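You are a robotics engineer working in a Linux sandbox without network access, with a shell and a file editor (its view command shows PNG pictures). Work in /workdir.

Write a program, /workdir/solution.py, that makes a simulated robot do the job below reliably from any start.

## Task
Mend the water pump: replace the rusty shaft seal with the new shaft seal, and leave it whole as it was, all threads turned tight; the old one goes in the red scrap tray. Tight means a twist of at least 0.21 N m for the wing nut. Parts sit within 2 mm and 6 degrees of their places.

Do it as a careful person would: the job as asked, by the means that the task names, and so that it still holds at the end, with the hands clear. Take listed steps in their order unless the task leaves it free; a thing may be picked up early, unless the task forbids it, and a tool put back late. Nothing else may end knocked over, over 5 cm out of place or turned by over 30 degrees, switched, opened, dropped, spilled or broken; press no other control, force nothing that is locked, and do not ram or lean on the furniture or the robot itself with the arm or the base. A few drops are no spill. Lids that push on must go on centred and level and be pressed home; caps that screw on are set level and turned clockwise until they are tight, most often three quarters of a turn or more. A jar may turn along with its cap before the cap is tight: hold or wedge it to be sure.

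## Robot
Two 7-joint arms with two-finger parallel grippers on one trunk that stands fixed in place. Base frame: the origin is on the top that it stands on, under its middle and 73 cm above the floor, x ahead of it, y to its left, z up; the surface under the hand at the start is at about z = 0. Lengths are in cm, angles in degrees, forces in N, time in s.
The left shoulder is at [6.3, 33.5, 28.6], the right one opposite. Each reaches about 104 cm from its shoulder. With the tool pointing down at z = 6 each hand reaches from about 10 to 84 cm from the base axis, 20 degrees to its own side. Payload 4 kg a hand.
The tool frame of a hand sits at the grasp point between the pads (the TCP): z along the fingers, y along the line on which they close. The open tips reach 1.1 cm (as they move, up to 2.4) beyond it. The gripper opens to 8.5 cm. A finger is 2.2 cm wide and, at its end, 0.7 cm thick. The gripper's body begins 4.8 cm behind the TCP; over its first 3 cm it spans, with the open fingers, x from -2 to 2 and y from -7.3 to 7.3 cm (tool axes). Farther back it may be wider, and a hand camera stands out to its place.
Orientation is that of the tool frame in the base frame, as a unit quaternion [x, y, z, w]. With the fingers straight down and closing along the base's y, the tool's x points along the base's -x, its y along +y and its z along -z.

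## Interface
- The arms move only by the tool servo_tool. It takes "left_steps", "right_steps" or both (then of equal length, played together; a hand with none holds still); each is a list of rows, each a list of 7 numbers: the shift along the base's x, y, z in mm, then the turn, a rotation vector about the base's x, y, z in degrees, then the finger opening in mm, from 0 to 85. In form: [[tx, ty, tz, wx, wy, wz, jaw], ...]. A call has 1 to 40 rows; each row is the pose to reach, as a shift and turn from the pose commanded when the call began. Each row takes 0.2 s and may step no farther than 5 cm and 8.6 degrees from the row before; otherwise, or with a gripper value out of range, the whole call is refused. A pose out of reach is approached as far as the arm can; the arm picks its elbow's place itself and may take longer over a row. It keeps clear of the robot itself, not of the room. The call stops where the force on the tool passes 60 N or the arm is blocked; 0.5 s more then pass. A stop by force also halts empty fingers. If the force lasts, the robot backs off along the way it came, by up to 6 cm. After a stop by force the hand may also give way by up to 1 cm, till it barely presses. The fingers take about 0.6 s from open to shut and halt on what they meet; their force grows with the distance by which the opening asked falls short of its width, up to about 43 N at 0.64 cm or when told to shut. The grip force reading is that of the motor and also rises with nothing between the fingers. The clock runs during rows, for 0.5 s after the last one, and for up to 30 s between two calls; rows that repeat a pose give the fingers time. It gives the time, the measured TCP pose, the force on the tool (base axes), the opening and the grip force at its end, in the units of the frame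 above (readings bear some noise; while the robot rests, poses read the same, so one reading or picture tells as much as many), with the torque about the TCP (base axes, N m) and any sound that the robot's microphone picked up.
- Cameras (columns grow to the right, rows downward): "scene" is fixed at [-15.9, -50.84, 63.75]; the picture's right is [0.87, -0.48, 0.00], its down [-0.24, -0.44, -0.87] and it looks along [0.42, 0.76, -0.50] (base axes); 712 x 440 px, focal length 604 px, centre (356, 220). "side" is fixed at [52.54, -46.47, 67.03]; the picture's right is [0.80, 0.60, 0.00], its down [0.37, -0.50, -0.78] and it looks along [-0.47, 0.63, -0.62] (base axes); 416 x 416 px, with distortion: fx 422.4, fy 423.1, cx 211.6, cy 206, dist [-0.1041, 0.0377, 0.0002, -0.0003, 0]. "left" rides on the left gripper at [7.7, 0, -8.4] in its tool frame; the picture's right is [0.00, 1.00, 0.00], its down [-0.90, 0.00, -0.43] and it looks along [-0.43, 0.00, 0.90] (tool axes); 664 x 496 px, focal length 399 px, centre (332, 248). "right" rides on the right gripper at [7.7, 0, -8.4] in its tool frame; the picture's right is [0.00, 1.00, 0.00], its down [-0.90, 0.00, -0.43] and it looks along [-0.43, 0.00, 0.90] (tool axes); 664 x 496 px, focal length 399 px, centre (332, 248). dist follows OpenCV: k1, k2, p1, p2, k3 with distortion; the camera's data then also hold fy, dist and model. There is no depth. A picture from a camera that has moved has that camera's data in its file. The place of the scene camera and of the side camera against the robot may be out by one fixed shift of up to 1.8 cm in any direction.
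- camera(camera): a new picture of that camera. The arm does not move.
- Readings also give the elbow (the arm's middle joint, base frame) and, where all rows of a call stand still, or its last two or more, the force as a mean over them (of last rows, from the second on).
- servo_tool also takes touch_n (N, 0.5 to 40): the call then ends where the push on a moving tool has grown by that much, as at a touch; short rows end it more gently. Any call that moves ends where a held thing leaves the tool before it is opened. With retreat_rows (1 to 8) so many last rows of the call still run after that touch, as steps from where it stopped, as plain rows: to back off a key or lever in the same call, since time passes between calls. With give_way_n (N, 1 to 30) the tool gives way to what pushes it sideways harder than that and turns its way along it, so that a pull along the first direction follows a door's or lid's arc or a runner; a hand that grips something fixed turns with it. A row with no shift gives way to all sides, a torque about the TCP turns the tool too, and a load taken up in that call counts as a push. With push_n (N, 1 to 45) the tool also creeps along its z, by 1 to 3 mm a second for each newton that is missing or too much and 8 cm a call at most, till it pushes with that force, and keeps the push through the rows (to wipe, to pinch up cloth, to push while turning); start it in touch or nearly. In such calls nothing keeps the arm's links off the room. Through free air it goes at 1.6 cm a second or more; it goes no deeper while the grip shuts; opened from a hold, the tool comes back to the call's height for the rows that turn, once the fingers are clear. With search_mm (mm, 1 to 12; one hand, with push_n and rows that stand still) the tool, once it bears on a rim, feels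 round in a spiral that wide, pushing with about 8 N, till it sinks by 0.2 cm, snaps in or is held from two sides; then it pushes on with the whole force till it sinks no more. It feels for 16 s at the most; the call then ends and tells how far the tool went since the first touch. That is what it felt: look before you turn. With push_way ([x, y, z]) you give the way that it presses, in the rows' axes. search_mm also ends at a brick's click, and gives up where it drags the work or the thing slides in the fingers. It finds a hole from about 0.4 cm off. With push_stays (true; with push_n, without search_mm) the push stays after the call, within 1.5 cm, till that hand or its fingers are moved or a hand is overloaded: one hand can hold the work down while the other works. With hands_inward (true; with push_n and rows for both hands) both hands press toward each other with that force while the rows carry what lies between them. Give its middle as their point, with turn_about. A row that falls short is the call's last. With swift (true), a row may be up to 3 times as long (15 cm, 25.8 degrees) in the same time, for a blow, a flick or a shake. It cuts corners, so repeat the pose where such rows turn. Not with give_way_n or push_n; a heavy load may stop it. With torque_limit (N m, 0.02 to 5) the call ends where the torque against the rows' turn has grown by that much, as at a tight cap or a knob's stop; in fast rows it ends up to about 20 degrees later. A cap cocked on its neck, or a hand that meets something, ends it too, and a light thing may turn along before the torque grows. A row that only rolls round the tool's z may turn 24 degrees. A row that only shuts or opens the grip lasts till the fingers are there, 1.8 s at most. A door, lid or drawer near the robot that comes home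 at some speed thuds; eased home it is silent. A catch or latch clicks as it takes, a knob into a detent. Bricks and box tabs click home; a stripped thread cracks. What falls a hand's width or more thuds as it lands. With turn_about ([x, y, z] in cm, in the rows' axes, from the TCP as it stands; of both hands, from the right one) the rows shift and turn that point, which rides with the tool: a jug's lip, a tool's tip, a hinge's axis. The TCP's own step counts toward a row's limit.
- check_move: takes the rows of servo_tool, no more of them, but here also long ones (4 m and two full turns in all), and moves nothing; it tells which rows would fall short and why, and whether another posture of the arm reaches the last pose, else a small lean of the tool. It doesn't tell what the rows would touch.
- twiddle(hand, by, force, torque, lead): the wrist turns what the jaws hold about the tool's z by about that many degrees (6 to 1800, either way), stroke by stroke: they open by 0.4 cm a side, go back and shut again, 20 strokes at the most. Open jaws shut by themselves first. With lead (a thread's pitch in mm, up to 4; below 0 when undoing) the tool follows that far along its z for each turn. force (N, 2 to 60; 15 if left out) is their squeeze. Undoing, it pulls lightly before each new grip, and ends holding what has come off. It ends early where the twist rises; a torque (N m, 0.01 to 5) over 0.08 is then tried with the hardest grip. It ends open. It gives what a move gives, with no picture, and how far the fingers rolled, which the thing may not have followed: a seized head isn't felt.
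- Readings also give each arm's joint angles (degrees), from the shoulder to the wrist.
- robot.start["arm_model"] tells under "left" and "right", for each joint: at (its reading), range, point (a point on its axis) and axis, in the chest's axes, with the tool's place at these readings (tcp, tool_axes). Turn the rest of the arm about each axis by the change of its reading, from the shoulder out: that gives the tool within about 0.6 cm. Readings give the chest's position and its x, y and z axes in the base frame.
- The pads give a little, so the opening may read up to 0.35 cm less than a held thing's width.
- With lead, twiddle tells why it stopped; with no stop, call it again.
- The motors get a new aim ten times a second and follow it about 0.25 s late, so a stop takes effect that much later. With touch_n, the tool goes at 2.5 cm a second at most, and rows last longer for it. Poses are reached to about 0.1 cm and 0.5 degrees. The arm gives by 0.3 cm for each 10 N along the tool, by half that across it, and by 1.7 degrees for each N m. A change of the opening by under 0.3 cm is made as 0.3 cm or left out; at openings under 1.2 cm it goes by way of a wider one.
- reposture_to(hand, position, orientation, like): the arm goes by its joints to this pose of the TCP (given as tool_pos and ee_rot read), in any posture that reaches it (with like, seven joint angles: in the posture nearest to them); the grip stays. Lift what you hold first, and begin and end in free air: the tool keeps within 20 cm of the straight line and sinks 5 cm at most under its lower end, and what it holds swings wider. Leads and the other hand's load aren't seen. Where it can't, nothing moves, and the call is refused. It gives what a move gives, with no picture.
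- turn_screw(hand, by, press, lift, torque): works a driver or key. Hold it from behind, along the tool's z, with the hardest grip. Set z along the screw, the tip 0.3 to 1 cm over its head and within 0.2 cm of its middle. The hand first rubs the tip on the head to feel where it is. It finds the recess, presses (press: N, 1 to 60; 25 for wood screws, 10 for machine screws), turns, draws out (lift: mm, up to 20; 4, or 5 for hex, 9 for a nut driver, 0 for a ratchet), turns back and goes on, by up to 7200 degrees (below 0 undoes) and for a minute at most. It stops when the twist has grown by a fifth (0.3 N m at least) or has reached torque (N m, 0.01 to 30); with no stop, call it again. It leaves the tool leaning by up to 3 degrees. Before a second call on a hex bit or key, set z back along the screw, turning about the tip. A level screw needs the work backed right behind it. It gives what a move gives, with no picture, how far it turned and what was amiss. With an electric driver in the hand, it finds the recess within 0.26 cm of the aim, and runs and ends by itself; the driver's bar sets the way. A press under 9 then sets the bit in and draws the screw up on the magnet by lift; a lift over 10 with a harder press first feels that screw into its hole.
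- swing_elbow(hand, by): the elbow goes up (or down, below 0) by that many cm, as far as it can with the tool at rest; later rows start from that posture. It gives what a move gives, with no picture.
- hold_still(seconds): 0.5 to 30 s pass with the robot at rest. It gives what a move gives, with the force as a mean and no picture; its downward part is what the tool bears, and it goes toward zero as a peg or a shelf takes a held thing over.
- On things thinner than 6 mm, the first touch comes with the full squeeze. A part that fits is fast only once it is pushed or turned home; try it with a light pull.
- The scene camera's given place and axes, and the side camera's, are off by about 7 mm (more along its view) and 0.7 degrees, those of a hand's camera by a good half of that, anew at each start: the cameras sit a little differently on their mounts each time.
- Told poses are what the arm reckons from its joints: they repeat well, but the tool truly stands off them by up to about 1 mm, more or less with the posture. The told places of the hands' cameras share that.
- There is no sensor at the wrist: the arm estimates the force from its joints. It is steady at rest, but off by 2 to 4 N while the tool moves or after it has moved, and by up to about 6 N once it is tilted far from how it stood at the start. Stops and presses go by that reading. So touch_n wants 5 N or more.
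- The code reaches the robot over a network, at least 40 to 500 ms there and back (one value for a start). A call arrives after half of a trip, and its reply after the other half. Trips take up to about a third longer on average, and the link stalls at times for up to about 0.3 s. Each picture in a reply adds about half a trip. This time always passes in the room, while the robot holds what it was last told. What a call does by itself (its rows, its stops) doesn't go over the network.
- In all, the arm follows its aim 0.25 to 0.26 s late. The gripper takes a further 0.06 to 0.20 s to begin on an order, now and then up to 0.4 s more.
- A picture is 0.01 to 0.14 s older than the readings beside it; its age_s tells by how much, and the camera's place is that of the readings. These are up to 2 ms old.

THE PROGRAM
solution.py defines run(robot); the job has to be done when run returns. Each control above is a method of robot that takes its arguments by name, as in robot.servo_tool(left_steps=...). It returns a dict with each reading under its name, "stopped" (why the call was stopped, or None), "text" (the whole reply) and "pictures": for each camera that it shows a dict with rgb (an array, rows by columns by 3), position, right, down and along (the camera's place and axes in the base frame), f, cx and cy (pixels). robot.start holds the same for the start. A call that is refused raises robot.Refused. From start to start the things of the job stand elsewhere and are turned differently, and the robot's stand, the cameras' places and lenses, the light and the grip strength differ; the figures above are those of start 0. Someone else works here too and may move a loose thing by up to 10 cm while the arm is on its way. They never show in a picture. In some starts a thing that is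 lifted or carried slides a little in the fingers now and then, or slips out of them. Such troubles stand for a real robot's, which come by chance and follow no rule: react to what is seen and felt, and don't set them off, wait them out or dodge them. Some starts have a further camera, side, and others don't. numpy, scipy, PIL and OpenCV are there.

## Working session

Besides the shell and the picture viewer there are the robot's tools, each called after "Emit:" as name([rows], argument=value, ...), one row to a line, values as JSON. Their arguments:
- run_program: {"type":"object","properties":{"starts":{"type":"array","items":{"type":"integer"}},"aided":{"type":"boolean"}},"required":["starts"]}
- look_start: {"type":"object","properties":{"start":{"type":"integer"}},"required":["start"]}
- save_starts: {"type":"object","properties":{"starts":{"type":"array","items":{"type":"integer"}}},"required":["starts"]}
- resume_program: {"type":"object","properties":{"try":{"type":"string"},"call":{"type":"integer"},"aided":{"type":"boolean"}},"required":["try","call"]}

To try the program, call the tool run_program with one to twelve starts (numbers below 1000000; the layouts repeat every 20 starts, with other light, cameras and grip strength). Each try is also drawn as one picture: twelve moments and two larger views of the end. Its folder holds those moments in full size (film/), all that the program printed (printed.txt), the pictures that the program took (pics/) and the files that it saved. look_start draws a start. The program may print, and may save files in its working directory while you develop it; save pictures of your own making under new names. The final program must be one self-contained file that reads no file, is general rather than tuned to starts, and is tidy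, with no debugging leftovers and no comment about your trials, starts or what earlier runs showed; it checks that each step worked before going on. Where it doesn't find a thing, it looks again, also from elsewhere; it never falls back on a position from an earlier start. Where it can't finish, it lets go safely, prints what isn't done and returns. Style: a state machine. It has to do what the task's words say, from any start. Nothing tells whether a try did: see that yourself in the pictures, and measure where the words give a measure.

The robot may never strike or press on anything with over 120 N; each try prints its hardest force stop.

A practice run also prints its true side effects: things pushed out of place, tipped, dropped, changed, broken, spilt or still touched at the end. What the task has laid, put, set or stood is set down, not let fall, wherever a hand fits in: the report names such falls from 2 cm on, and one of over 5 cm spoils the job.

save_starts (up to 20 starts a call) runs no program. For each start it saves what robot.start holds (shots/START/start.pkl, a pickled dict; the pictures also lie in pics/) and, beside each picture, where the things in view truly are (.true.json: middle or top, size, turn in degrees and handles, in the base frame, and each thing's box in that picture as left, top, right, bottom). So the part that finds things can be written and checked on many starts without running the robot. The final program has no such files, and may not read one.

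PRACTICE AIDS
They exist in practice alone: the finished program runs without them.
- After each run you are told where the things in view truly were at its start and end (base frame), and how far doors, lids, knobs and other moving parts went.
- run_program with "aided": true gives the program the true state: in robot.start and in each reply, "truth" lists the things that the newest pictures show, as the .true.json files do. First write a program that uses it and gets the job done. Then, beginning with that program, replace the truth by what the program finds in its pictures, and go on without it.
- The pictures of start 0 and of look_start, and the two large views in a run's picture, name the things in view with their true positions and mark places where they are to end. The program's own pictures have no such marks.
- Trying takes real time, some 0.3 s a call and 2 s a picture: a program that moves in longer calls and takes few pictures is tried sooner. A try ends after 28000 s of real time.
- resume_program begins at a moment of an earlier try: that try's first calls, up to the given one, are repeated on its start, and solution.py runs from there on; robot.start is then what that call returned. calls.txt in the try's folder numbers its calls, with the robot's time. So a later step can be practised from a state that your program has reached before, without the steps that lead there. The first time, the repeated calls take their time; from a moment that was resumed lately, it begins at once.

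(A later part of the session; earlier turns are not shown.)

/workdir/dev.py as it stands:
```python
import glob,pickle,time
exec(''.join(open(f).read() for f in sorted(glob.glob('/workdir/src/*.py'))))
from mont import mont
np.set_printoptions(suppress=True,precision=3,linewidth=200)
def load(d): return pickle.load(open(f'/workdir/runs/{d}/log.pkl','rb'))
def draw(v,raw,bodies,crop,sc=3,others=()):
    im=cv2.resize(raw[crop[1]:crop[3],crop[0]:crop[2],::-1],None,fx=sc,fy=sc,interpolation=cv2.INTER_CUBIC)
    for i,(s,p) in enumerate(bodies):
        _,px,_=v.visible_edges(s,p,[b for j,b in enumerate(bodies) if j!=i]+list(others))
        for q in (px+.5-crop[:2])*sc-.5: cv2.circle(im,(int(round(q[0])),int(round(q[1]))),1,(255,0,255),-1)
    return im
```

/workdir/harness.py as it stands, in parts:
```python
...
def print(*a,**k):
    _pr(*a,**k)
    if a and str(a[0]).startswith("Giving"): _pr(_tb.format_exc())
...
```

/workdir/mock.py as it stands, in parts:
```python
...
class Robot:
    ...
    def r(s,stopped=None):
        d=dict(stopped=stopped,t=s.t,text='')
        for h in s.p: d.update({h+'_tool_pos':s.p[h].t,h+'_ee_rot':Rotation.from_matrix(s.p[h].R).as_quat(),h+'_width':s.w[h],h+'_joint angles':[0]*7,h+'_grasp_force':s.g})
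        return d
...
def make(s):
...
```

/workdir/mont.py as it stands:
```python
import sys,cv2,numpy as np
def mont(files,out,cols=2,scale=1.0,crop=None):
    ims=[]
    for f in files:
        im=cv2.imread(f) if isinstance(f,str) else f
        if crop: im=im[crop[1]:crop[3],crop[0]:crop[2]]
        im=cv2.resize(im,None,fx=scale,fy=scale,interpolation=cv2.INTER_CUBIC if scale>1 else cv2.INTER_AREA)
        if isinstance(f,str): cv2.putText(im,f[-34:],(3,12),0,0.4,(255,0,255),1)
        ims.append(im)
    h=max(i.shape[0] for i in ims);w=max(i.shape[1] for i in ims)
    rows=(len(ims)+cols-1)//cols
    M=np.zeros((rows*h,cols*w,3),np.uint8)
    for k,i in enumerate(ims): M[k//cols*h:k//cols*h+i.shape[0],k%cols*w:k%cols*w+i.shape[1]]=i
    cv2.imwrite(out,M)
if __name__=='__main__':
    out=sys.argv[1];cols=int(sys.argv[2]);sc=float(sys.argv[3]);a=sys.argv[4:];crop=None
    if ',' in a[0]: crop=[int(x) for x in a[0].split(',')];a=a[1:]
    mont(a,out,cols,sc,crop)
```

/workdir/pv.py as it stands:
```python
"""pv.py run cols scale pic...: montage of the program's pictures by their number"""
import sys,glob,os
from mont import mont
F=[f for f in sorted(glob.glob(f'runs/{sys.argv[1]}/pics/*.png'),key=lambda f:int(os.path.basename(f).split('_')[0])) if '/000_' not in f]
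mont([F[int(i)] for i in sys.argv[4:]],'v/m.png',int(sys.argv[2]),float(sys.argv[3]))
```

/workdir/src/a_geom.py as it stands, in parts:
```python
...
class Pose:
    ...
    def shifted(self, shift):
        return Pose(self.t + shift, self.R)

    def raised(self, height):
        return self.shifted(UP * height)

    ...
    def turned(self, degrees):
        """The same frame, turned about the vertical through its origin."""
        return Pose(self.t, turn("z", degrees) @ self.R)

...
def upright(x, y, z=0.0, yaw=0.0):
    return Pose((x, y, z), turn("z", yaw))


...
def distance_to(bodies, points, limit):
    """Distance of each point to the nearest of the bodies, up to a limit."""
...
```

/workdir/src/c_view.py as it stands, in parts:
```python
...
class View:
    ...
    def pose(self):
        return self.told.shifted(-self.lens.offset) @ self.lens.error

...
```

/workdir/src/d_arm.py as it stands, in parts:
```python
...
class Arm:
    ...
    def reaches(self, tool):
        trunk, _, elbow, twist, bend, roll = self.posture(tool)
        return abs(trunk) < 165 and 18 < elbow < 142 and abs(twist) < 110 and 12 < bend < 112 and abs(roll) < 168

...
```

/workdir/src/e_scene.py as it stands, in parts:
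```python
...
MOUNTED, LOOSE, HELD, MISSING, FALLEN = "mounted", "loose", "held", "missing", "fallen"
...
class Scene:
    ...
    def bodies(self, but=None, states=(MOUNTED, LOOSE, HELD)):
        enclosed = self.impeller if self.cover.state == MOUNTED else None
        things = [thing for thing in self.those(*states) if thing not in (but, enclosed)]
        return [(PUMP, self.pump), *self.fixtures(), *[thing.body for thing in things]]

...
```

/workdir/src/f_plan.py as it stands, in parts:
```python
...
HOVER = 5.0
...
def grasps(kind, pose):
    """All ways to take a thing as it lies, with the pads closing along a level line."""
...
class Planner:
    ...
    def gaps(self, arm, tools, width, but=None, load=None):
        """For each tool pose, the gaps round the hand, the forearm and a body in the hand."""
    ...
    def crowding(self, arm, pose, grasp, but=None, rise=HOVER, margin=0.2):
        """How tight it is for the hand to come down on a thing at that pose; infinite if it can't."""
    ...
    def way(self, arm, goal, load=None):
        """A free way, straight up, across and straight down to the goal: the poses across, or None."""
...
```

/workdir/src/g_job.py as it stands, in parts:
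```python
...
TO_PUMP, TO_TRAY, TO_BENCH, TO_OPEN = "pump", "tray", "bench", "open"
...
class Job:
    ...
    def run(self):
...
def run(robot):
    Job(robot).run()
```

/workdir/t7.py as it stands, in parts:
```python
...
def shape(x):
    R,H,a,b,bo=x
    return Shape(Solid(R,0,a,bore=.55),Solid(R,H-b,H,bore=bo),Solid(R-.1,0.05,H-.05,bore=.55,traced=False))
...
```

Emit:
run_program(starts=[212,213,214,215,216,217,218,219,40126,81347,523462,999993])

```text
start 212: the program ran to its end; ended at 1065 s after 468 calls; force stops 0; side effects: none; picture: runs/031_start212/film.png
truly, at the start (base frame, cm): new shaft seal middle [33.1, -28.4, 0.8], turned -3.0 degrees; brass impeller middle [24.0, -17.0, 13.2], turned -90.0 degrees; pump cover middle [22.8, -17.0, 13.4], turned -90.0 degrees; wing nut middle [24.0, -11.4, 15.0], turned -90.0 degrees; wing nut middle [24.0, -22.6, 15.0], turned -90.0 degrees; red scrap tray top [23.8, 4.1, 0.4], turned -169.0 degrees; leaflet middle [51.8, -24.6, 13.3], turned -101.0 degrees
truly, at the end (base frame, cm): new shaft seal middle [24.0, -17.0, 11.5], turned 0.0 degrees; brass impeller middle [24.0, -17.0, 13.2], turned -90.0 degrees; pump cover middle [22.8, -17.0, 13.4], turned -90.0 degrees; wing nut middle [24.0, -11.4, 15.0], turned 67.0 degrees; wing nut middle [24.0, -22.6, 15.0], turned 66.0 degrees; rusty shaft seal middle [23.7, 4.0, 1.2], turned -90.0 degrees; red scrap tray top [23.8, 4.1, 0.4], turned -169.0 degrees; red scrap tray middle [23.8, 4.1, 1.5], turned -169.0 degrees; leaflet middle [51.8, -24.6, 13.3], turned -101.0 degrees
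mount: the left arm fell short
The first wing nut took a twist of 0.42 N m.
The second wing nut took a twist of 0.38 N m.
The pump is mended.

start 213: the program ran to its end; ended at 1028 s after 471 calls; force stops 0; side effects: none; picture: runs/031_start213/film.png
truly, at the start (base frame, cm): new shaft seal middle [25.2, -25.6, 0.8], turned 52.0 degrees; pump cover middle [22.8, -12.0, 13.4], turned -90.0 degrees; wing nut middle [24.0, -6.4, 15.0], turned -90.0 degrees; wing nut middle [24.0, -17.6, 15.0], turned -90.0 degrees; red scrap tray top [20.8, 6.7, 0.4], turned 83.0 degrees; leaflet middle [50.7, -20.5, 13.3], turned -76.0 degrees
truly, at the end (base frame, cm): new shaft seal middle [24.0, -12.0, 11.5], turned 55.0 degrees; brass impeller middle [24.0, -12.0, 13.2], turned -90.0 degrees; pump cover middle [22.8, -12.0, 13.4], turned -90.0 degrees; wing nut middle [24.0, -6.4, 15.0], turned -104.0 degrees; wing nut middle [24.0, -17.6, 15.0], turned -112.0 degrees; rusty shaft seal middle [20.7, 6.5, 1.2], turned -90.0 degrees; red scrap tray top [20.8, 6.7, 0.4], turned 83.0 degrees; red scrap tray middle [20.8, 6.7, 1.5], turned 83.0 degrees; leaflet middle [50.7, -20.5, 13.3], turned -76.0 degrees
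The first wing nut took a twist of 0.50 N m.
The second wing nut took a twist of 0.36 N m.
The pump is mended.

start 214: the program ran to its end; ended at 1384 s after 557 calls; force stops 0; side effects: none; picture: runs/031_start214/film.png
truly, at the start (base frame, cm): new shaft seal middle [31.7, 8.1, 0.8], turned -150.0 degrees; brass impeller middle [24.0, -7.0, 13.2], turned -90.0 degrees; pump cover middle [22.8, -7.0, 13.4], turned -90.0 degrees; wing nut middle [24.0, -1.4, 15.0], turned -90.0 degrees; wing nut middle [24.0, -12.6, 15.0], turned -90.0 degrees; red scrap tray top [35.2, 21.8, 0.4], turned -52.0 degrees; leaflet middle [46.2, -14.7, 13.3], turned -92.0 degrees; red scrap tray middle [35.2, 21.8, 1.5], turned -52.0 degrees
truly, at the end (base frame, cm): new shaft seal middle [24.0, -7.0, 11.5], turned -125.0 degrees; brass impeller middle [24.0, -7.0, 13.2], turned -90.0 degrees; pump cover middle [22.8, -7.0, 13.4], turned -90.0 degrees; wing nut middle [24.0, -1.4, 15.0], turned -108.0 degrees; wing nut middle [24.0, -12.6, 15.0], turned -114.0 degrees; rusty shaft seal middle [35.2, 21.9, 1.2], turned -50.0 degrees; red scrap tray top [35.2, 21.8, 0.4], turned -52.0 degrees; leaflet middle [46.2, -14.7, 13.3], turned -92.0 degrees; red scrap tray middle [35.2, 21.8, 1.5], turned -52.0 degrees
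carry: the left hand has lost what it held
carry: the left hand has lost what it held
take: the left hand has lost what it held
carry: the left hand has lost what it held
The first wing nut took a twist of 0.29 N m.
The second wing nut took a twist of 0.35 N m.
The pump is mended.

start 215: the program ran to its end; ended at 1089 s after 466 calls; force stops 0; side effects: none; picture: runs/031_start215/film.png
truly, at the start (base frame, cm): new shaft seal middle [29.5, -29.5, 0.8], turned -38.0 degrees; pump cover middle [27.8, -17.0, 13.4], turned -90.0 degrees; wing nut middle [29.0, -11.4, 15.0], turned -90.0 degrees; wing nut middle [29.0, -22.6, 15.0], turned -90.0 degrees; red scrap tray top [23.3, 8.7, 0.4], turned -69.0 degrees; leaflet middle [53.8, -7.4, 13.3], turned -97.0 degrees
truly, at the end (base frame, cm): new shaft seal middle [29.0, -17.0, 11.5], turned -31.0 degrees; brass impeller middle [29.0, -17.0, 13.2], turned -91.0 degrees; pump cover middle [27.8, -16.9, 13.4], turned -90.0 degrees; wing nut middle [29.0, -11.4, 15.0], turned 79.0 degrees; wing nut middle [29.0, -22.6, 15.0], turned -110.0 degrees; rusty shaft seal middle [23.3, 8.5, 1.2], turned -81.0 degrees; red scrap tray top [23.3, 8.6, 0.4], turned -69.0 degrees; leaflet middle [53.8, -7.4, 13.3], turned -97.0 degrees; red scrap tray middle [23.3, 8.6, 1.5], turned -69.0 degrees
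The first wing nut took a twist of 0.45 N m.
The second wing nut took a twist of 0.37 N m.
The pump is mended.

start 216: the program ran to its end; ended at 991 s after 460 calls; force stops 0; side effects: none; picture: runs/031_start216/film.png
truly, at the start (base frame, cm): new shaft seal middle [37.9, -6.4, 0.8], turned -130.0 degrees; brass impeller middle [29.0, -12.0, 13.2], turned -90.0 degrees; pump cover middle [27.8, -12.0, 13.4], turned -90.0 degrees; wing nut middle [29.0, -6.4, 15.0], turned -90.0 degrees; wing nut middle [29.0, -17.6, 15.0], turned -90.0 degrees; red scrap tray top [30.3, 10.4, 0.4], turned -68.0 degrees; leaflet middle [56.9, -18.5, 13.3], turned -96.0 degrees; red scrap tray middle [30.3, 10.4, 1.5], turned -68.0 degrees
truly, at the end (base frame, cm): new shaft seal middle [29.0, -12.0, 11.5], turned -83.0 degrees; brass impeller middle [29.0, -12.0, 13.2], turned -90.0 degrees; pump cover middle [27.8, -12.0, 13.4], turned -90.0 degrees; wing nut middle [29.0, -6.4, 15.0], turned -104.0 degrees; wing nut middle [29.0, -17.6, 15.0], turned -110.0 degrees; rusty shaft seal middle [30.3, 10.3, 1.2], turned -70.0 degrees; red scrap tray top [30.3, 10.4, 0.4], turned -68.0 degrees; red scrap tray middle [30.3, 10.4, 1.5], turned -68.0 degrees; leaflet middle [56.9, -18.5, 13.3], turned -96.0 degrees
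The first wing nut took a twist of 0.41 N m.
The second wing nut took a twist of 0.34 N m.
The pump is mended.

start 217: the program ran to its end; ended at 1046 s after 463 calls; force stops 0; side effects: none; picture: runs/031_start217/film.png
truly, at the start (base frame, cm): new shaft seal middle [14.3, -14.8, 0.8], turned -79.0 degrees; brass impeller middle [29.0, -12.0, 13.2], turned -90.0 degrees; pump cover middle [27.8, -12.0, 13.4], turned -90.0 degrees; wing nut middle [29.0, -6.4, 15.0], turned -90.0 degrees; wing nut middle [29.0, -17.6, 15.0], turned -90.0 degrees; red scrap tray top [24.7, 9.4, 0.4], turned 128.0 degrees; leaflet middle [57.4, 0.8, 13.3], turned -90.0 degrees; red scrap tray middle [24.7, 9.4, 1.5], turned 128.0 degrees
truly, at the end (base frame, cm): new shaft seal middle [29.0, -12.0, 11.5], turned -17.0 degrees; brass impeller middle [29.0, -12.0, 13.2], turned -90.0 degrees; pump cover middle [27.8, -12.0, 13.4], turned -90.0 degrees; wing nut middle [29.0, -6.4, 15.0], turned 78.0 degrees; wing nut middle [29.0, -17.6, 15.0], turned 69.0 degrees; rusty shaft seal middle [24.8, 9.3, 1.2], turned -70.0 degrees; red scrap tray top [24.7, 9.4, 0.4], turned 128.0 degrees; red scrap tray middle [24.7, 9.4, 1.5], turned 128.0 degrees; leaflet middle [57.4, 0.8, 13.3], turned -90.0 degrees
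The first wing nut took a twist of 0.49 N m.
The second wing nut took a twist of 0.36 N m.
The pump is mended.

start 218: the program ran to its end; ended at 1082 s after 464 calls; force stops 0; side effects: none; picture: runs/031_start218/film.png
truly, at the start (base frame, cm): new shaft seal middle [18.2, -6.4, 0.8], turned -144.0 degrees; brass impeller middle [29.0, -17.0, 13.2], turned -90.0 degrees; pump cover middle [27.8, -17.0, 13.4], turned -90.0 degrees; wing nut middle [29.0, -11.4, 15.0], turned -90.0 degrees; wing nut middle [29.0, -22.6, 15.0], turned -90.0 degrees; red scrap tray top [27.0, 7.8, 0.4], turned -57.0 degrees; leaflet middle [59.0, -9.0, 13.3], turned -94.0 degrees
truly, at the end (base frame, cm): new shaft seal middle [29.0, -17.0, 11.5], turned -145.0 degrees; brass impeller middle [29.0, -17.0, 13.2], turned -90.0 degrees; pump cover middle [27.8, -17.0, 13.4], turned -90.0 degrees; wing nut middle [29.0, -11.4, 15.0], turned -107.0 degrees; wing nut middle [29.0, -22.6, 15.0], turned -109.0 degrees; rusty shaft seal middle [26.9, 7.8, 1.2], turned -71.0 degrees; red scrap tray top [27.0, 7.8, 0.4], turned -57.0 degrees; red scrap tray middle [27.0, 7.8, 1.5], turned -57.0 degrees; leaflet middle [59.0, -9.0, 13.3], turned -94.0 degrees
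The first wing nut took a twist of 0.29 N m.
The second wing nut took a twist of 0.40 N m.
The pump is mended.

start 219: the program ran to its end; ended at 1176 s after 479 calls; force stops 0; side effects: none; picture: runs/031_start219/film.png
truly, at the start (base frame, cm): new shaft seal middle [6.0, -16.3, 0.8], turned 164.0 degrees; pump cover middle [17.8, -12.0, 13.4], turned -90.0 degrees; wing nut middle [19.0, -6.4, 15.0], turned -90.0 degrees; wing nut middle [19.0, -17.6, 15.0], turned -90.0 degrees; red scrap tray top [24.0, 17.9, 0.4], turned -52.0 degrees; leaflet middle [46.1, -5.7, 13.3], turned -96.0 degrees
truly, at the end (base frame, cm): new shaft seal middle [19.0, -12.0, 11.5], turned -154.0 degrees; brass impeller middle [19.0, -12.0, 13.2], turned -90.0 degrees; pump cover middle [17.8, -12.0, 13.4], turned -90.0 degrees; wing nut middle [19.0, -6.4, 15.0], turned 63.0 degrees; wing nut middle [19.0, -17.6, 15.0], turned 63.0 degrees; rusty shaft seal middle [23.9, 17.8, 1.2], turned -171.0 degrees; red scrap tray top [24.0, 17.9, 0.4], turned -52.0 degrees; leaflet middle [46.1, -5.7, 13.3], turned -96.0 degrees; red scrap tray middle [24.0, 17.9, 1.5], turned -52.0 degrees
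The first wing nut took a twist of 0.41 N m.
The second wing nut took a twist of 0.38 N m.
The pump is mended.

start 40126: the program ran to its end; ended at 1247 s after 513 calls; force stops 0; side effects: none; picture: runs/031_start40126/film.png
truly, at the start (base frame, cm): new shaft seal middle [14.9, -25.6, 0.8], turned 119.0 degrees; pump cover middle [17.8, -17.0, 13.4], turned -90.0 degrees; wing nut middle [19.0, -11.4, 15.0], turned -90.0 degrees; wing nut middle [19.0, -22.6, 15.0], turned -90.0 degrees; red scrap tray top [16.7, 3.0, 0.4], turned 17.0 degrees; leaflet middle [42.1, -19.8, 13.3], turned -72.0 degrees
truly, at the end (base frame, cm): new shaft seal middle [19.0, -17.0, 11.5], turned 123.0 degrees; brass impeller middle [19.0, -17.0, 13.2], turned 150.0 degrees; pump cover middle [17.8, -17.0, 13.4], turned -90.0 degrees; wing nut middle [19.0, -11.4, 15.0], turned 69.0 degrees; wing nut middle [19.0, -22.6, 15.0], turned 59.0 degrees; rusty shaft seal middle [16.8, 2.8, 1.2], turned -83.0 degrees; red scrap tray top [16.8, 3.0, 0.4], turned 17.0 degrees; leaflet middle [42.1, -19.8, 13.3], turned -72.0 degrees; red scrap tray middle [16.8, 3.0, 1.5], turned 17.0 degrees
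carry: the left hand has lost what it held
The first wing nut took a twist of 0.26 N m.
The second wing nut took a twist of 0.41 N m.
The pump is mended.

start 81347: the program ran to its end; ended at 1086 s after 459 calls; force stops 0; side effects: none; picture: runs/031_start81347/film.png
truly, at the start (base frame, cm): new shaft seal middle [4.0, -16.1, 0.8], turned 170.0 degrees; pump cover middle [17.8, -17.0, 13.4], turned -90.0 degrees; wing nut middle [19.0, -11.4, 15.0], turned -90.0 degrees; wing nut middle [19.0, -22.6, 15.0], turned -90.0 degrees; red scrap tray top [14.3, 13.0, 0.4], turned -112.0 degrees; leaflet middle [45.6, -19.3, 13.3], turned -78.0 degrees
truly, at the end (base frame, cm): new shaft seal middle [19.0, -17.0, 11.5], turned -126.0 degrees; brass impeller middle [19.0, -17.0, 13.2], turned -90.0 degrees; pump cover middle [17.8, -17.0, 13.4], turned -90.0 degrees; wing nut middle [19.0, -11.4, 15.0], turned 63.0 degrees; wing nut middle [19.0, -22.6, 15.0], turned -126.0 degrees; rusty shaft seal middle [13.3, 10.5, 1.2], turned -90.0 degrees; red scrap tray top [14.3, 13.0, 0.4], turned -112.0 degrees; leaflet middle [45.6, -19.3, 13.3], turned -78.0 degrees; red scrap tray middle [14.3, 13.0, 1.5], turned -112.0 degrees
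The first wing nut took a twist of 0.33 N m.
The second wing nut took a twist of 0.39 N m.
The pump is mended.

start 523462: the program ran to its end; ended at 1054 s after 461 calls; force stops 0; side effects: none; picture: runs/031_start523462/film.png
truly, at the start (base frame, cm): new shaft seal middle [12.9, -2.7, 0.8], turned 51.0 degrees; brass impeller middle [29.0, -12.0, 13.2], turned -90.0 degrees; pump cover middle [27.8, -12.0, 13.4], turned -90.0 degrees; wing nut middle [29.0, -6.4, 15.0], turned -90.0 degrees; wing nut middle [29.0, -17.6, 15.0], turned -90.0 degrees; red scrap tray top [32.6, 18.6, 0.4], turned -82.0 degrees; red scrap tray middle [32.6, 18.6, 1.5], turned -82.0 degrees; leaflet middle [54.3, -14.1, 13.3], turned -88.0 degrees
truly, at the end (base frame, cm): new shaft seal middle [29.0, -12.0, 11.5], turned 76.0 degrees; brass impeller middle [29.0, -12.0, 13.2], turned -90.0 degrees; pump cover middle [27.8, -12.0, 13.4], turned -90.0 degrees; wing nut middle [29.0, -6.4, 15.0], turned -102.0 degrees; wing nut middle [29.0, -17.6, 15.0], turned 72.0 degrees; rusty shaft seal middle [32.6, 18.5, 1.2], turned -51.0 degrees; red scrap tray top [32.6, 18.6, 0.4], turned -82.0 degrees; leaflet middle [54.3, -14.1, 13.3], turned -88.0 degrees; red scrap tray middle [32.6, 18.6, 1.5], turned -82.0 degrees
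carry: the left hand has lost what it held
The first wing nut took a twist of 0.43 N m.
The second wing nut took a twist of 0.32 N m.
The pump is mended.

start 999993: the program ran to its end; ended at 798 s after 300 calls; force stops 0; side effects: none; picture: runs/031_start999993/film.png
truly, at the start (base frame, cm): new shaft seal middle [25.2, -25.6, 0.8], turned 52.0 degrees; pump cover middle [22.8, -12.0, 13.4], turned -90.0 degrees; wing nut middle [24.0, -6.4, 15.0], turned -90.0 degrees; wing nut middle [24.0, -17.6, 15.0], turned -90.0 degrees; red scrap tray top [20.8, 6.7, 0.4], turned 83.0 degrees; leaflet middle [50.7, -20.5, 13.3], turned -76.0 degrees
truly, at the end (base frame, cm): new shaft seal middle [24.0, -12.0, 11.5], turned 53.0 degrees; brass impeller middle [24.0, -12.0, 13.2], turned -89.0 degrees; pump cover middle [22.8, -12.0, 13.4], turned -90.0 degrees; wing nut middle [33.8, 5.9, 1.0], turned -170.0 degrees; wing nut middle [14.3, -11.7, 1.0], turned -49.0 degrees; rusty shaft seal middle [20.7, 6.6, 1.2], turned -70.0 degrees; red scrap tray top [20.8, 6.7, 0.4], turned 83.0 degrees; leaflet middle [50.7, -20.5, 13.3], turned -76.0 degrees; red scrap tray middle [20.8, 6.7, 1.5], turned 83.0 degrees
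approach: there is no free way
approach: there is no free way
approach: there is no free way
approach: there is no free way
approach: there is no free way
approach: there is no free way
approach: there is no free way
Giving up: could not bring the first wing nut to the pump.
Not done: the first wing nut is not on the pump; the second wing nut is not on the pump.
```

```bash
cd /workdir; cat mc.py; sed -n 1,60p mock.py | cut -c1-200; python3 pv.py 031_start999993 4 0.6 -11 -10 -9 -8
```

```text
"""mc.py first last: fallen things, kinematic test"""
from mock import *
import io,contextlib
def case(seed):
    g=np.random.default_rng(seed);j=make(seed%20);sc=j.scene
    name,lean=[('nut',92),('nut',92),('nut',110),('nut',25),('nut',0),('new_seal',90),('new_seal',0),('old_seal',90),('impeller',180),('impeller',138),('impeller',8),('cover',90),('cover',180 if seed<30 else 0),('cover',137),('cover',6)][g.integers(15)]
    th=sc.nuts[0] if name=='nut' else getattr(sc,name)
    class Done(Exception): pass
    ch=j.choose;phase=[0]
    def choose():
        nxt=ch()
        if phase[0]==0 and j.thing is th and nxt==j.plan:
            phase[0]=1;j.trace.clear();th.state=HELD
            while 1:
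                a=g.uniform(0,6.28);p=sc.pump((0,0,0))+g.uniform(6,20)*np.array([np.cos(a),np.sin(a),0])
                spin_=g.uniform(-20,20) if name=='nut' and lean>60 else g.uniform(0,360)
                if name=='cover' and lean==90: spin_=g.choice([0,20,-20,135,-135])
                pose=upright(*p[:2],sc.floor(th,p),g.uniform(0,360))@th.kind.grounded(turn('y',lean)@turn('z',spin_))
                if distance_to(sc.bodies(th),pose(th.kind.shape.corners),1).min()>-.01: break
            th.pose,th.state=pose,LOOSE;j.info='%s l%d at %s (pump%+.0f%+.0f)'%(name,lean,p[:2].round(),*(p-sc.pump.t)[:2]);j.t0=time.time();return choose
        if phase[0]==1:
            if name=='old_seal':
                if sc.scrapped(): raise Done()
            elif not th.astray:
                j.thing,j.target=th,TO_PUMP
                if th.state==MOUNTED: raise Done()
                if name=='impeller' or name=='cover': sc.old_seal.state=MISSING
                return j.plan
        return nxt
    j.choose=j.survey=choose;o=io.StringIO()
    with contextlib.redirect_stdout(o):
        try: j.run();ok='FAIL'
        except Done: ok='ok'
    msgs=Counter(l[:60] for l in o.getvalue().split('\n') if l and not l.startswith('Not done'))
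    print(seed,ok,getattr(j,'info','?'),' '.join(t[3:] for t in j.trace)[:130],'cpu%.0f'%(time.time()-getattr(j,'t0',0)),dict(msgs) or '',flush=True)
    return j
if __name__=='__main__':
    a=sys.argv[1:]
    for s in (range(*map(int,a[0].split(':'))) if ':' in a[0] else map(int,a)): case(s)
import os;os.environ['OMP_NUM_THREADS']=os.environ['OPENBLAS_NUM_THREADS']='1'
from dev import *
import json,sys
def layout(s):
    T=json.load(open('/workdir/layouts.json'))[str(s)];T.setdefault('red scrap tray',dict(centre=[30,12],yaw=20));return T
class Robot:
    class Refused(Exception): pass
    def __init__(s):
        s.p={'left':tool_pose((35,13,44),0),'right':tool_pose((33,-17,43),0)};s.w={'left':8.5,'right':8.5};s.t=0;s.g=0;s.start=s.r()
    def r(s,stopped=None):
        d=dict(stopped=stopped,t=s.t,text='')
        for h in s.p: d.update({h+'_tool_pos':s.p[h].t,h+'_ee_rot':Rotation.from_matrix(s.p[h].R).as_quat(),h+'_width':s.w[h],h+'_joint angles':[0]*7,h+'_grasp_force':s.g})
        return d
    def reposture_to(s,hand,position,orientation,like):
        s.p[hand]=Pose(position,Rotation.from_quat(orientation).as_matrix());s.t+=1.5;return s.r()
    def hold_still(s,seconds): return {**s.r(),**{h+'_torque':[0,0,.5*(s.w[h]<2)] for h in s.w}}
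    def check_move(s,**k): return {'text':'every row is in reach'}
    def servo_tool(s,**k):
        h='left' if 'left_steps' in k else 'right';rows=np.array(k[h+'_steps']);assert 1<=len(rows)<=40
        d=np.diff(np.vstack([np.zeros(7),rows]),axis=0);assert np.linalg.norm(d[:,:3],axis=1).max()<=50
        R=[np.eye(3)]+[spin(r[3:6]) for r in rows];a=max(np.linalg.norm(spin_of(x@y.T)) for x,y in zip(R,R[1:]))
        assert a<=8.6 or (a<24 and abs(rows[:,3:5]).max()==0),a
        p=s.p[h];s.p[h]=Pose(p.t+rows[-1,:3]/10,R[-1]@p.R);s.t+=.2*len(rows)+.8;j=s.job
        s.w[h]=rows[-1,6]/10 or j.grasp.width;f=sys._getframe();names=[]
        while f: names.append(f.f_code.co_name);f=f.f_back
        s.g=s.g+.5 if 'tighten' in names else 0
        if 'touch_n' in k and 'steer' not in names and j.thing.state==HELD and rows[-1,2]<0: s.p[h]=s.p[h].at_height((j.goal@j.grasp).t[2]);return s.r('touch')
        return s.r()
class FV:
    def __init__(s,arm): s.tool=arm.pose;s.pose=arm.pose@CAMERA_MOUNT
Arm.look=lambda a:FV(a)
Scene.review=lambda s,v,*a:s.those(LOOSE)
Scene.refit_pump=lambda *a:None
def _i(s,v,t): t.pose=t.pose.at_height(min(t.pose.t[2],14.7));return 14.1 if sys._getframe(2).f_code.co_name=='tighten' else t.pose.t[2]
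Scene.inspect=_i
Job.check_hold=lambda j,v:True
Job.find_hold=lambda j:j.carry
Job.calibrate=lambda j:setattr(j.arm.lens,'calibrated',True)
_rel=Job.release
def rel(j,p,st):
    t=j.goal@j.grasp;j.trace.append('%s>%s(%s %.0f,%.0f y%.0f t%.0f)'%(j.thing.name[:3],j.target[0],j.arm.side[0],*j.goal.t[:2],wrap(t.yaw),180-t.lean));_rel(j,j.goal if j.target==TO_OPEN else p,LOOSE
Job.release=rel
def make(s):
    T=layout(s);r=Robot();j=r.job=Job(r);sc=j.scene;j.trace=[]
    c=T['pump cover']['centre'];sc.place_pump(upright(round(c[0]+1.2),c[1]))
    t=T['leaflet'];sc.leaflet=upright(*t['centre'][:2],0,t['yaw']+90)@Pose((-9.3,0,0))
    t=T['red scrap tray'];sc.tray.pose=upright(*t['centre'][:2],0,t['yaw']);sc.tray.state=LOOSE
    t=T.get('new shaft seal',{'centre':[30,-28]});sc.new_seal.pose=upright(*t['centre'][:2]);sc.new_seal.state=LOOSE
    sc.bench=(abs(MAP[...,1])<47)&(MAP[...,0]>2)&(MAP[...,0]<42)
    j.arm=j.main_arm=min(j.arms,key=lambda arm:abs(apart(arm.shoulder,sc.pump.t)-48));j.arm.lens.calibrated=True
    j.survey=j.choose
    return j
if __name__=='__main__':
    for s in map(int,sys.argv[1:]):
        j=make(s);t=time.time();sc=j.scene
        print(s,sc.pump.t[:2],sc.new_seal.pose.t[:2],[np.round(j.planner.sweep(j.arm,n) or 0) for n in sc.nuts],end=' ')
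        j.run();print('   ',' '.join(j.trace),'t%.0f cpu%.0f'%(j.robot.t,time.time()-t))
```

View /workdir/v/m.png

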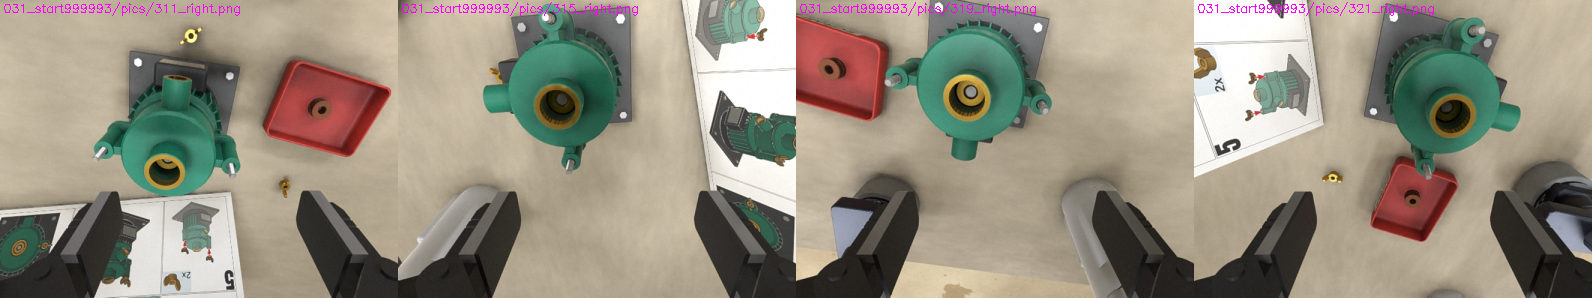

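```bash
cd /workdir; cat > mm.py <<'EOF'
"""mm.py a:b | s:x:y:yaw : a loose thing is moved by up to 10 cm before it goes on the pump; kinematic test"""
from mock import *
import io,contextlib,copy
class Done(BaseException): pass
def stages(s):
    j=make(s);S={};ch=j.choose
    def choose():
        n=ch()
        if n==j.plan and j.target==TO_PUMP and j.thing.name not in S:
            S[j.thing.name]=([(t.pose,t.state,t.threaded,t.tight) for t in j.scene.things],[(a.pose,a.jaw) for a in j.arms],j.arms.index(j.arm))
        return n
    j.choose=j.survey=choose
    with contextlib.redirect_stdout(io.StringIO()): j.run()
    return S
def setup(s,S,name):
    j=make(s);sc=j.scene;T,A,k=S[name]
    for t,v in zip(sc.things,T): t.pose,t.state,t.threaded,t.tight=v
    for a,(p,w) in zip(j.arms,A): a.pose=j.robot.p[a.side]=p;a.jaw=j.robot.w[a.side]=w
    for a in j.arms: a.reply=j.robot.r()
    j.arm=j.arms[k];return j,next(t for t in sc.things if t.name==name)
def go(j,th):
    ch=j.choose;o=io.StringIO();t=time.time();info='%s %.1f:%.1f:%.0f (pump%+.0f%+.0f)'%(th.name,*th.pose.t[:2],th.pose.yaw,*(th.pose.t-j.scene.pump.t)[:2])
    def choose():
        if th.state==MOUNTED: raise Done()
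        return ch()
    j.choose=j.survey=choose
    with contextlib.redirect_stdout(o):
        try: j.run();ok='FAIL'
        except Done: ok='ok'
    msgs=Counter(l[:40] for l in o.getvalue().split('\n') if l and not l.startswith('Not done'))
    return ('meh' if msgs and ok=='ok' else ok),'%s %s cpu%.0f %s'%(info,' '.join(t[3:] for t in j.trace)[:90],time.time()-t,dict(msgs) or '')
if __name__=='__main__':
  for arg in sys.argv[1:]:
    a=arg.split(':')
    if len(a)>2:
        s=int(a[0]);S=stages(s);j,th=setup(s,S,next(n for n in S if n.startswith(a[1])));th.pose=upright(float(a[2]),float(a[3]),0,float(a[4]));print(s,*go(j,th),flush=True);continue
    for seed in range(int(a[0]),int(a[1])):
        s=seed%20;S=stages(s);g=np.random.default_rng(seed)
        for name in list(S)*4:
            j,th=setup(s,S,name);sc=j.scene;p0=th.pose
            while 1:
                an=g.uniform(0,6.28);th.pose=p0.shifted(g.uniform(4,10)*np.array([np.cos(an),np.sin(an),0])).turned(g.uniform(-30,30))
                if distance_to(sc.bodies(th),th.pose(th.kind.shape.corners),1).min()>.1 and th.pose.t[0]>-3: break
            print(s,*go(j,th),flush=True)
EOF
timeout 300 python3 mm.py 13:first:14.3:-11.7:41;  (timeout 1500 python3 mm.py 0:10 > /tmp/mm1 2>&1 &); (timeout 1500 python3 mm.py 10:20 > /tmp/mm2 2>&1 &); sleep 400; cat /tmp/mm1 /tmp/mm2 | grep -c ' ok '; cat /tmp/mm1 /tmp/mm2 | grep -v ' ok ' | cut -c1-220
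```

```text
13 FAIL first wing nut 14.3:-11.7:41 (pump-10+0)  cpu93 {'approach: there is no free way': 8, 'Giving up: could not bring the first win': 1}
394
10 meh first wing nut 27.8:-15.4:-250 (pump-1-8) >b(l 22,-22 y-30 t35) >p(l 29,-13 y24 t0) cpu6 {'approach: there is no free way': 1}
11 meh second wing nut 29.0:-2.7:-149 (pump+0+9) >b(r 31,3 y-50 t25) >p(l 29,-6 y-153 t0) cpu9 {'approach: there is no free way': 5}
16 meh first wing nut 27.2:-20.6:-253 (pump-2-9) >b(l 7,-13 y130 t30) >p(l 29,-18 y-158 t0) cpu6 {'approach: there is no free way': 1}
17 meh first wing nut 31.8:-20.5:71 (pump+3-8) >b(l 25,-27 y150 t20) >p(l 29,-18 y-158 t0) cpu6 {'approach: there is no free way': 2}
18 meh second wing nut 26.0:-8.9:-110 (pump-3+8) >b(r 29,-2 y-100 t35) >p(l 29,-11 y-155 t0) cpu11 {'approach: there is no free way': 2}
19 meh second wing nut 16.8:-3.5:-120 (pump-2+8) >b(r 12,7 y-120 t40) >p(l 19,-6 y-165 t5) cpu14 {'approach: there is no free way': 2}
```

```bash
cd /workdir; cat > t35.py <<'EOF'
from mm import *
a=sys.argv[1].split(':');s=int(a[0]);S=stages(s);j,th=setup(s,S,next(n for n in S if n.startswith(a[1])));th.pose=upright(float(a[2]),float(a[3]),0,float(a[4]));p=j.planner
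for arm in j.arms:
    G=[g for g in grasps(th.kind,th.pose) if np.isfinite(p.crowding(arm,th.pose,g))]
    print(arm.side,len(G));seen=set()
    for g in sorted(G,key=lambda g:g.awkwardness):
        t=(th.pose@g).raised(HOVER);key=(round(t.yaw/10),round(t.lean/10))
        if key in seen: continue
        seen.add(key);j.robot.w[arm.side]=g.opening;arm.reply=j.robot.r()
        print('  %.0f w%.1f'%(g.awkwardness,g.width),_fp(t),' '.join(('%.1f@%d'%(x.min(),x.argmin()) if arm.reaches(t.raised(h)) else 'x') for h in (0,3,7,12,17,23,30) for x in [p.gaps(arm,[t.raised(h)],g.opening)]),bool(p.way(arm,t)))
EOF
timeout 500 python3 t35.py 13:first:14.3:-11.7:41
```

```text
left 0
right 4Traceback (most recent call last):
  File "/workdir/t35.py", line 10, in <module>
    print('  %.0f w%.1f'%(g.awkwardness,g.width),_fp(t),' '.join(('%.1f@%d'%(x.min(),x.argmin()) if arm.reaches(t.raised(h)) else 'x') for h in (0,3,7,12,17,23,30) for x in [p.gaps(arm,[t.raised(h)],g.opening)]),bool(p.way(arm,t)))
                                                 ^^^
NameError: name '_fp' is not defined
```

```bash
cd /workdir; sed -i "1a _fp=lambda p:'(%.1f %.1f %.1f y%.0f l%.0f)'%(*p.t,wrap(p.yaw),p.lean)" t35.py; timeout 500 python3 t35.py 13:first:14.3:-11.7:41; cmp solution.py old/final_031.py && echo "solution.py is final v2"
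```

```text
left 0
right 4
  101 w2.9 (13.0 -12.0 7.2 y-169 l115) 0.7@8 2.0@0 x x 3.4@41 3.4@41 3.4@41 False
solution.py is final v2
```

```bash
cd /workdir && ls -la && cmp solution.py old/final_031.py && echo same && wc -l src/*.py
```

```text
total 400
drwxr-xr-x  10 agent agent  4096 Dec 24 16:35 .
drwxr-xr-x  22 root  root   4096 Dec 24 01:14 ..
drwx------   3 agent agent  4096 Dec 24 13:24 .config
-rw-r--r--   1 agent agent   906 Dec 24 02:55 build.py
-rw-r--r--   1 agent agent   932 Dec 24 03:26 calls.py
-rw-r--r--   1 agent agent   661 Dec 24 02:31 dev.py
-rw-r--r--   1 agent agent  1796 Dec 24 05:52 drops.py
-rw-r--r--   1 agent agent   221 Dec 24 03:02 ed.py
-rw-r--r--   1 agent agent  6045 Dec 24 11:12 harness.py
-rw-r--r--   1 agent agent   685 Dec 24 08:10 hts.py
-rw-r--r--   1 agent agent   687 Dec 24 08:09 joints.py
-rw-r--r--   1 agent agent 19113 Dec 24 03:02 layouts.json
-rw-r--r--   1 agent agent   834 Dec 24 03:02 layouts.py
-rw-r--r--   1 agent agent   276 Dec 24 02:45 lens0.pkl
-rw-r--r--   1 agent agent  3952 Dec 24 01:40 lib1.py
-rw-r--r--   1 agent agent   505 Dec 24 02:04 lv.py
-rw-r--r--   1 agent agent  2246 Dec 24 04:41 mc.py
-rw-r--r--   1 agent agent   347 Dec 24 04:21 mk.sh
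-rw-r--r--   1 agent agent  1744 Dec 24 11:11 ml.py
-rw-r--r--   1 agent agent  2327 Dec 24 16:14 mm.py
-rw-r--r--   1 agent agent  3605 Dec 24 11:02 mock.py
-rw-r--r--   1 agent agent   900 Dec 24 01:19 mont.py
-rw-r--r--   1 agent agent  1548 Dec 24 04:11 odd.py
drwxr-xr-x  10 agent agent  4096 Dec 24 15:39 old
drwxr-xr-x   2 agent agent  4096 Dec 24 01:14 pics
-rwxr-xr-x   1 agent agent   300 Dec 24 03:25 pl.sh
-rw-r--r--   1 agent agent   351 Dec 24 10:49 pv.py
-rw-r--r--   1 agent agent   890 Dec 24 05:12 reloc.py
-rw-r--r--   1 agent agent  2440 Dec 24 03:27 replay.py
drwxr-xr-x 194 agent agent  4096 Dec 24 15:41 runs
drwxr-xr-x  22 agent agent  4096 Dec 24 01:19 shots
-rw-r--r--   1 agent agent   260 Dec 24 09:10 smoke.py
-rw-r--r--   1 agent agent 89816 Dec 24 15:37 solution.py
drwxr-xr-x   2 agent agent  4096 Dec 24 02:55 src
drwxr-xr-x   3 agent agent  4096 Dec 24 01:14 start0
-rw-r--r--   1 agent agent   539 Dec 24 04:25 t10.py
-rw-r--r--   1 agent agent   287 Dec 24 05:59 t11.py
-rw-r--r--   1 agent agent  1106 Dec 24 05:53 t12.py
-rw-r--r--   1 agent agent  1038 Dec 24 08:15 t13.py
-rw-r--r--   1 agent agent   585 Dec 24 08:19 t14.py
-rw-r--r--   1 agent agent  1254 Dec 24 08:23 t15.py
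-rw-r--r--   1 agent agent   816 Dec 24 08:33 t16.py
-rw-r--r--   1 agent agent  1165 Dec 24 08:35 t17.py
-rw-r--r--   1 agent agent   401 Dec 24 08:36 t18.py
-rw-r--r--   1 agent agent   789 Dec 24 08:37 t19.py
-rw-r--r--   1 agent agent  1024 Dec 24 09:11 t20.py
-rw-r--r--   1 agent agent   513 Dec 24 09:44 t21.py
-rw-r--r--   1 agent agent   965 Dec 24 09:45 t22.py
-rw-r--r--   1 agent agent   384 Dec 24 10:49 t23.py
-rw-r--r--   1 agent agent   542 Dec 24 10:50 t24.py
-rw-r--r--   1 agent agent   495 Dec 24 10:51 t25.py
-rw-r--r--   1 agent agent   516 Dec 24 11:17 t26.py
-rw-r--r--   1 agent agent  1084 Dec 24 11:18 t27.py
-rw-r--r--   1 agent agent   308 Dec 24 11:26 t28.py
-rw-r--r--   1 agent agent   706 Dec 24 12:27 t29.py
-rw-r--r--   1 agent agent  1521 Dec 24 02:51 t3.py
-rw-r--r--   1 agent agent   556 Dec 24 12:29 t30.py
-rw-r--r--   1 agent agent   404 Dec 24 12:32 t31.py
-rw-r--r--   1 agent agent  1944 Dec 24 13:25 t32.py
-rw-r--r--   1 agent agent  2200 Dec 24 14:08 t33.py
-rw-r--r--   1 agent agent   719 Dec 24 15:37 t34.py
-rw-r--r--   1 agent agent   871 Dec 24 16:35 t35.py
-rw-r--r--   1 agent agent   855 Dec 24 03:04 t4.py
-rw-r--r--   1 agent agent  1129 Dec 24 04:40 t5.py
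-rw-r--r--   1 agent agent   526 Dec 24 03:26 t6.py
-rw-r--r--   1 agent agent  1567 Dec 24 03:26 t7.py
-rw-r--r--   1 agent agent   629 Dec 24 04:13 t8.py
-rw-r--r--   1 agent agent   790 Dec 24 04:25 t9.py
-rw-r--r--   1 agent agent   586 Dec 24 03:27 tq.py
-rw-r--r--   1 agent agent   497 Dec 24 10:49 tr.py
drwxr-xr-x   2 agent agent  4096 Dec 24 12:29 v
-rw-r--r--   1 agent agent  1327 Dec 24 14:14 x_drop.py
-rw-r--r--   1 agent agent   832 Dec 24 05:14 x_probe.py
same
  205 src/a_geom.py
   99 src/b_shapes.py
  382 src/c_view.py
  198 src/d_arm.py
  208 src/e_scene.py
  214 src/f_plan.py
  557 src/g_job.py
 1863 total
```

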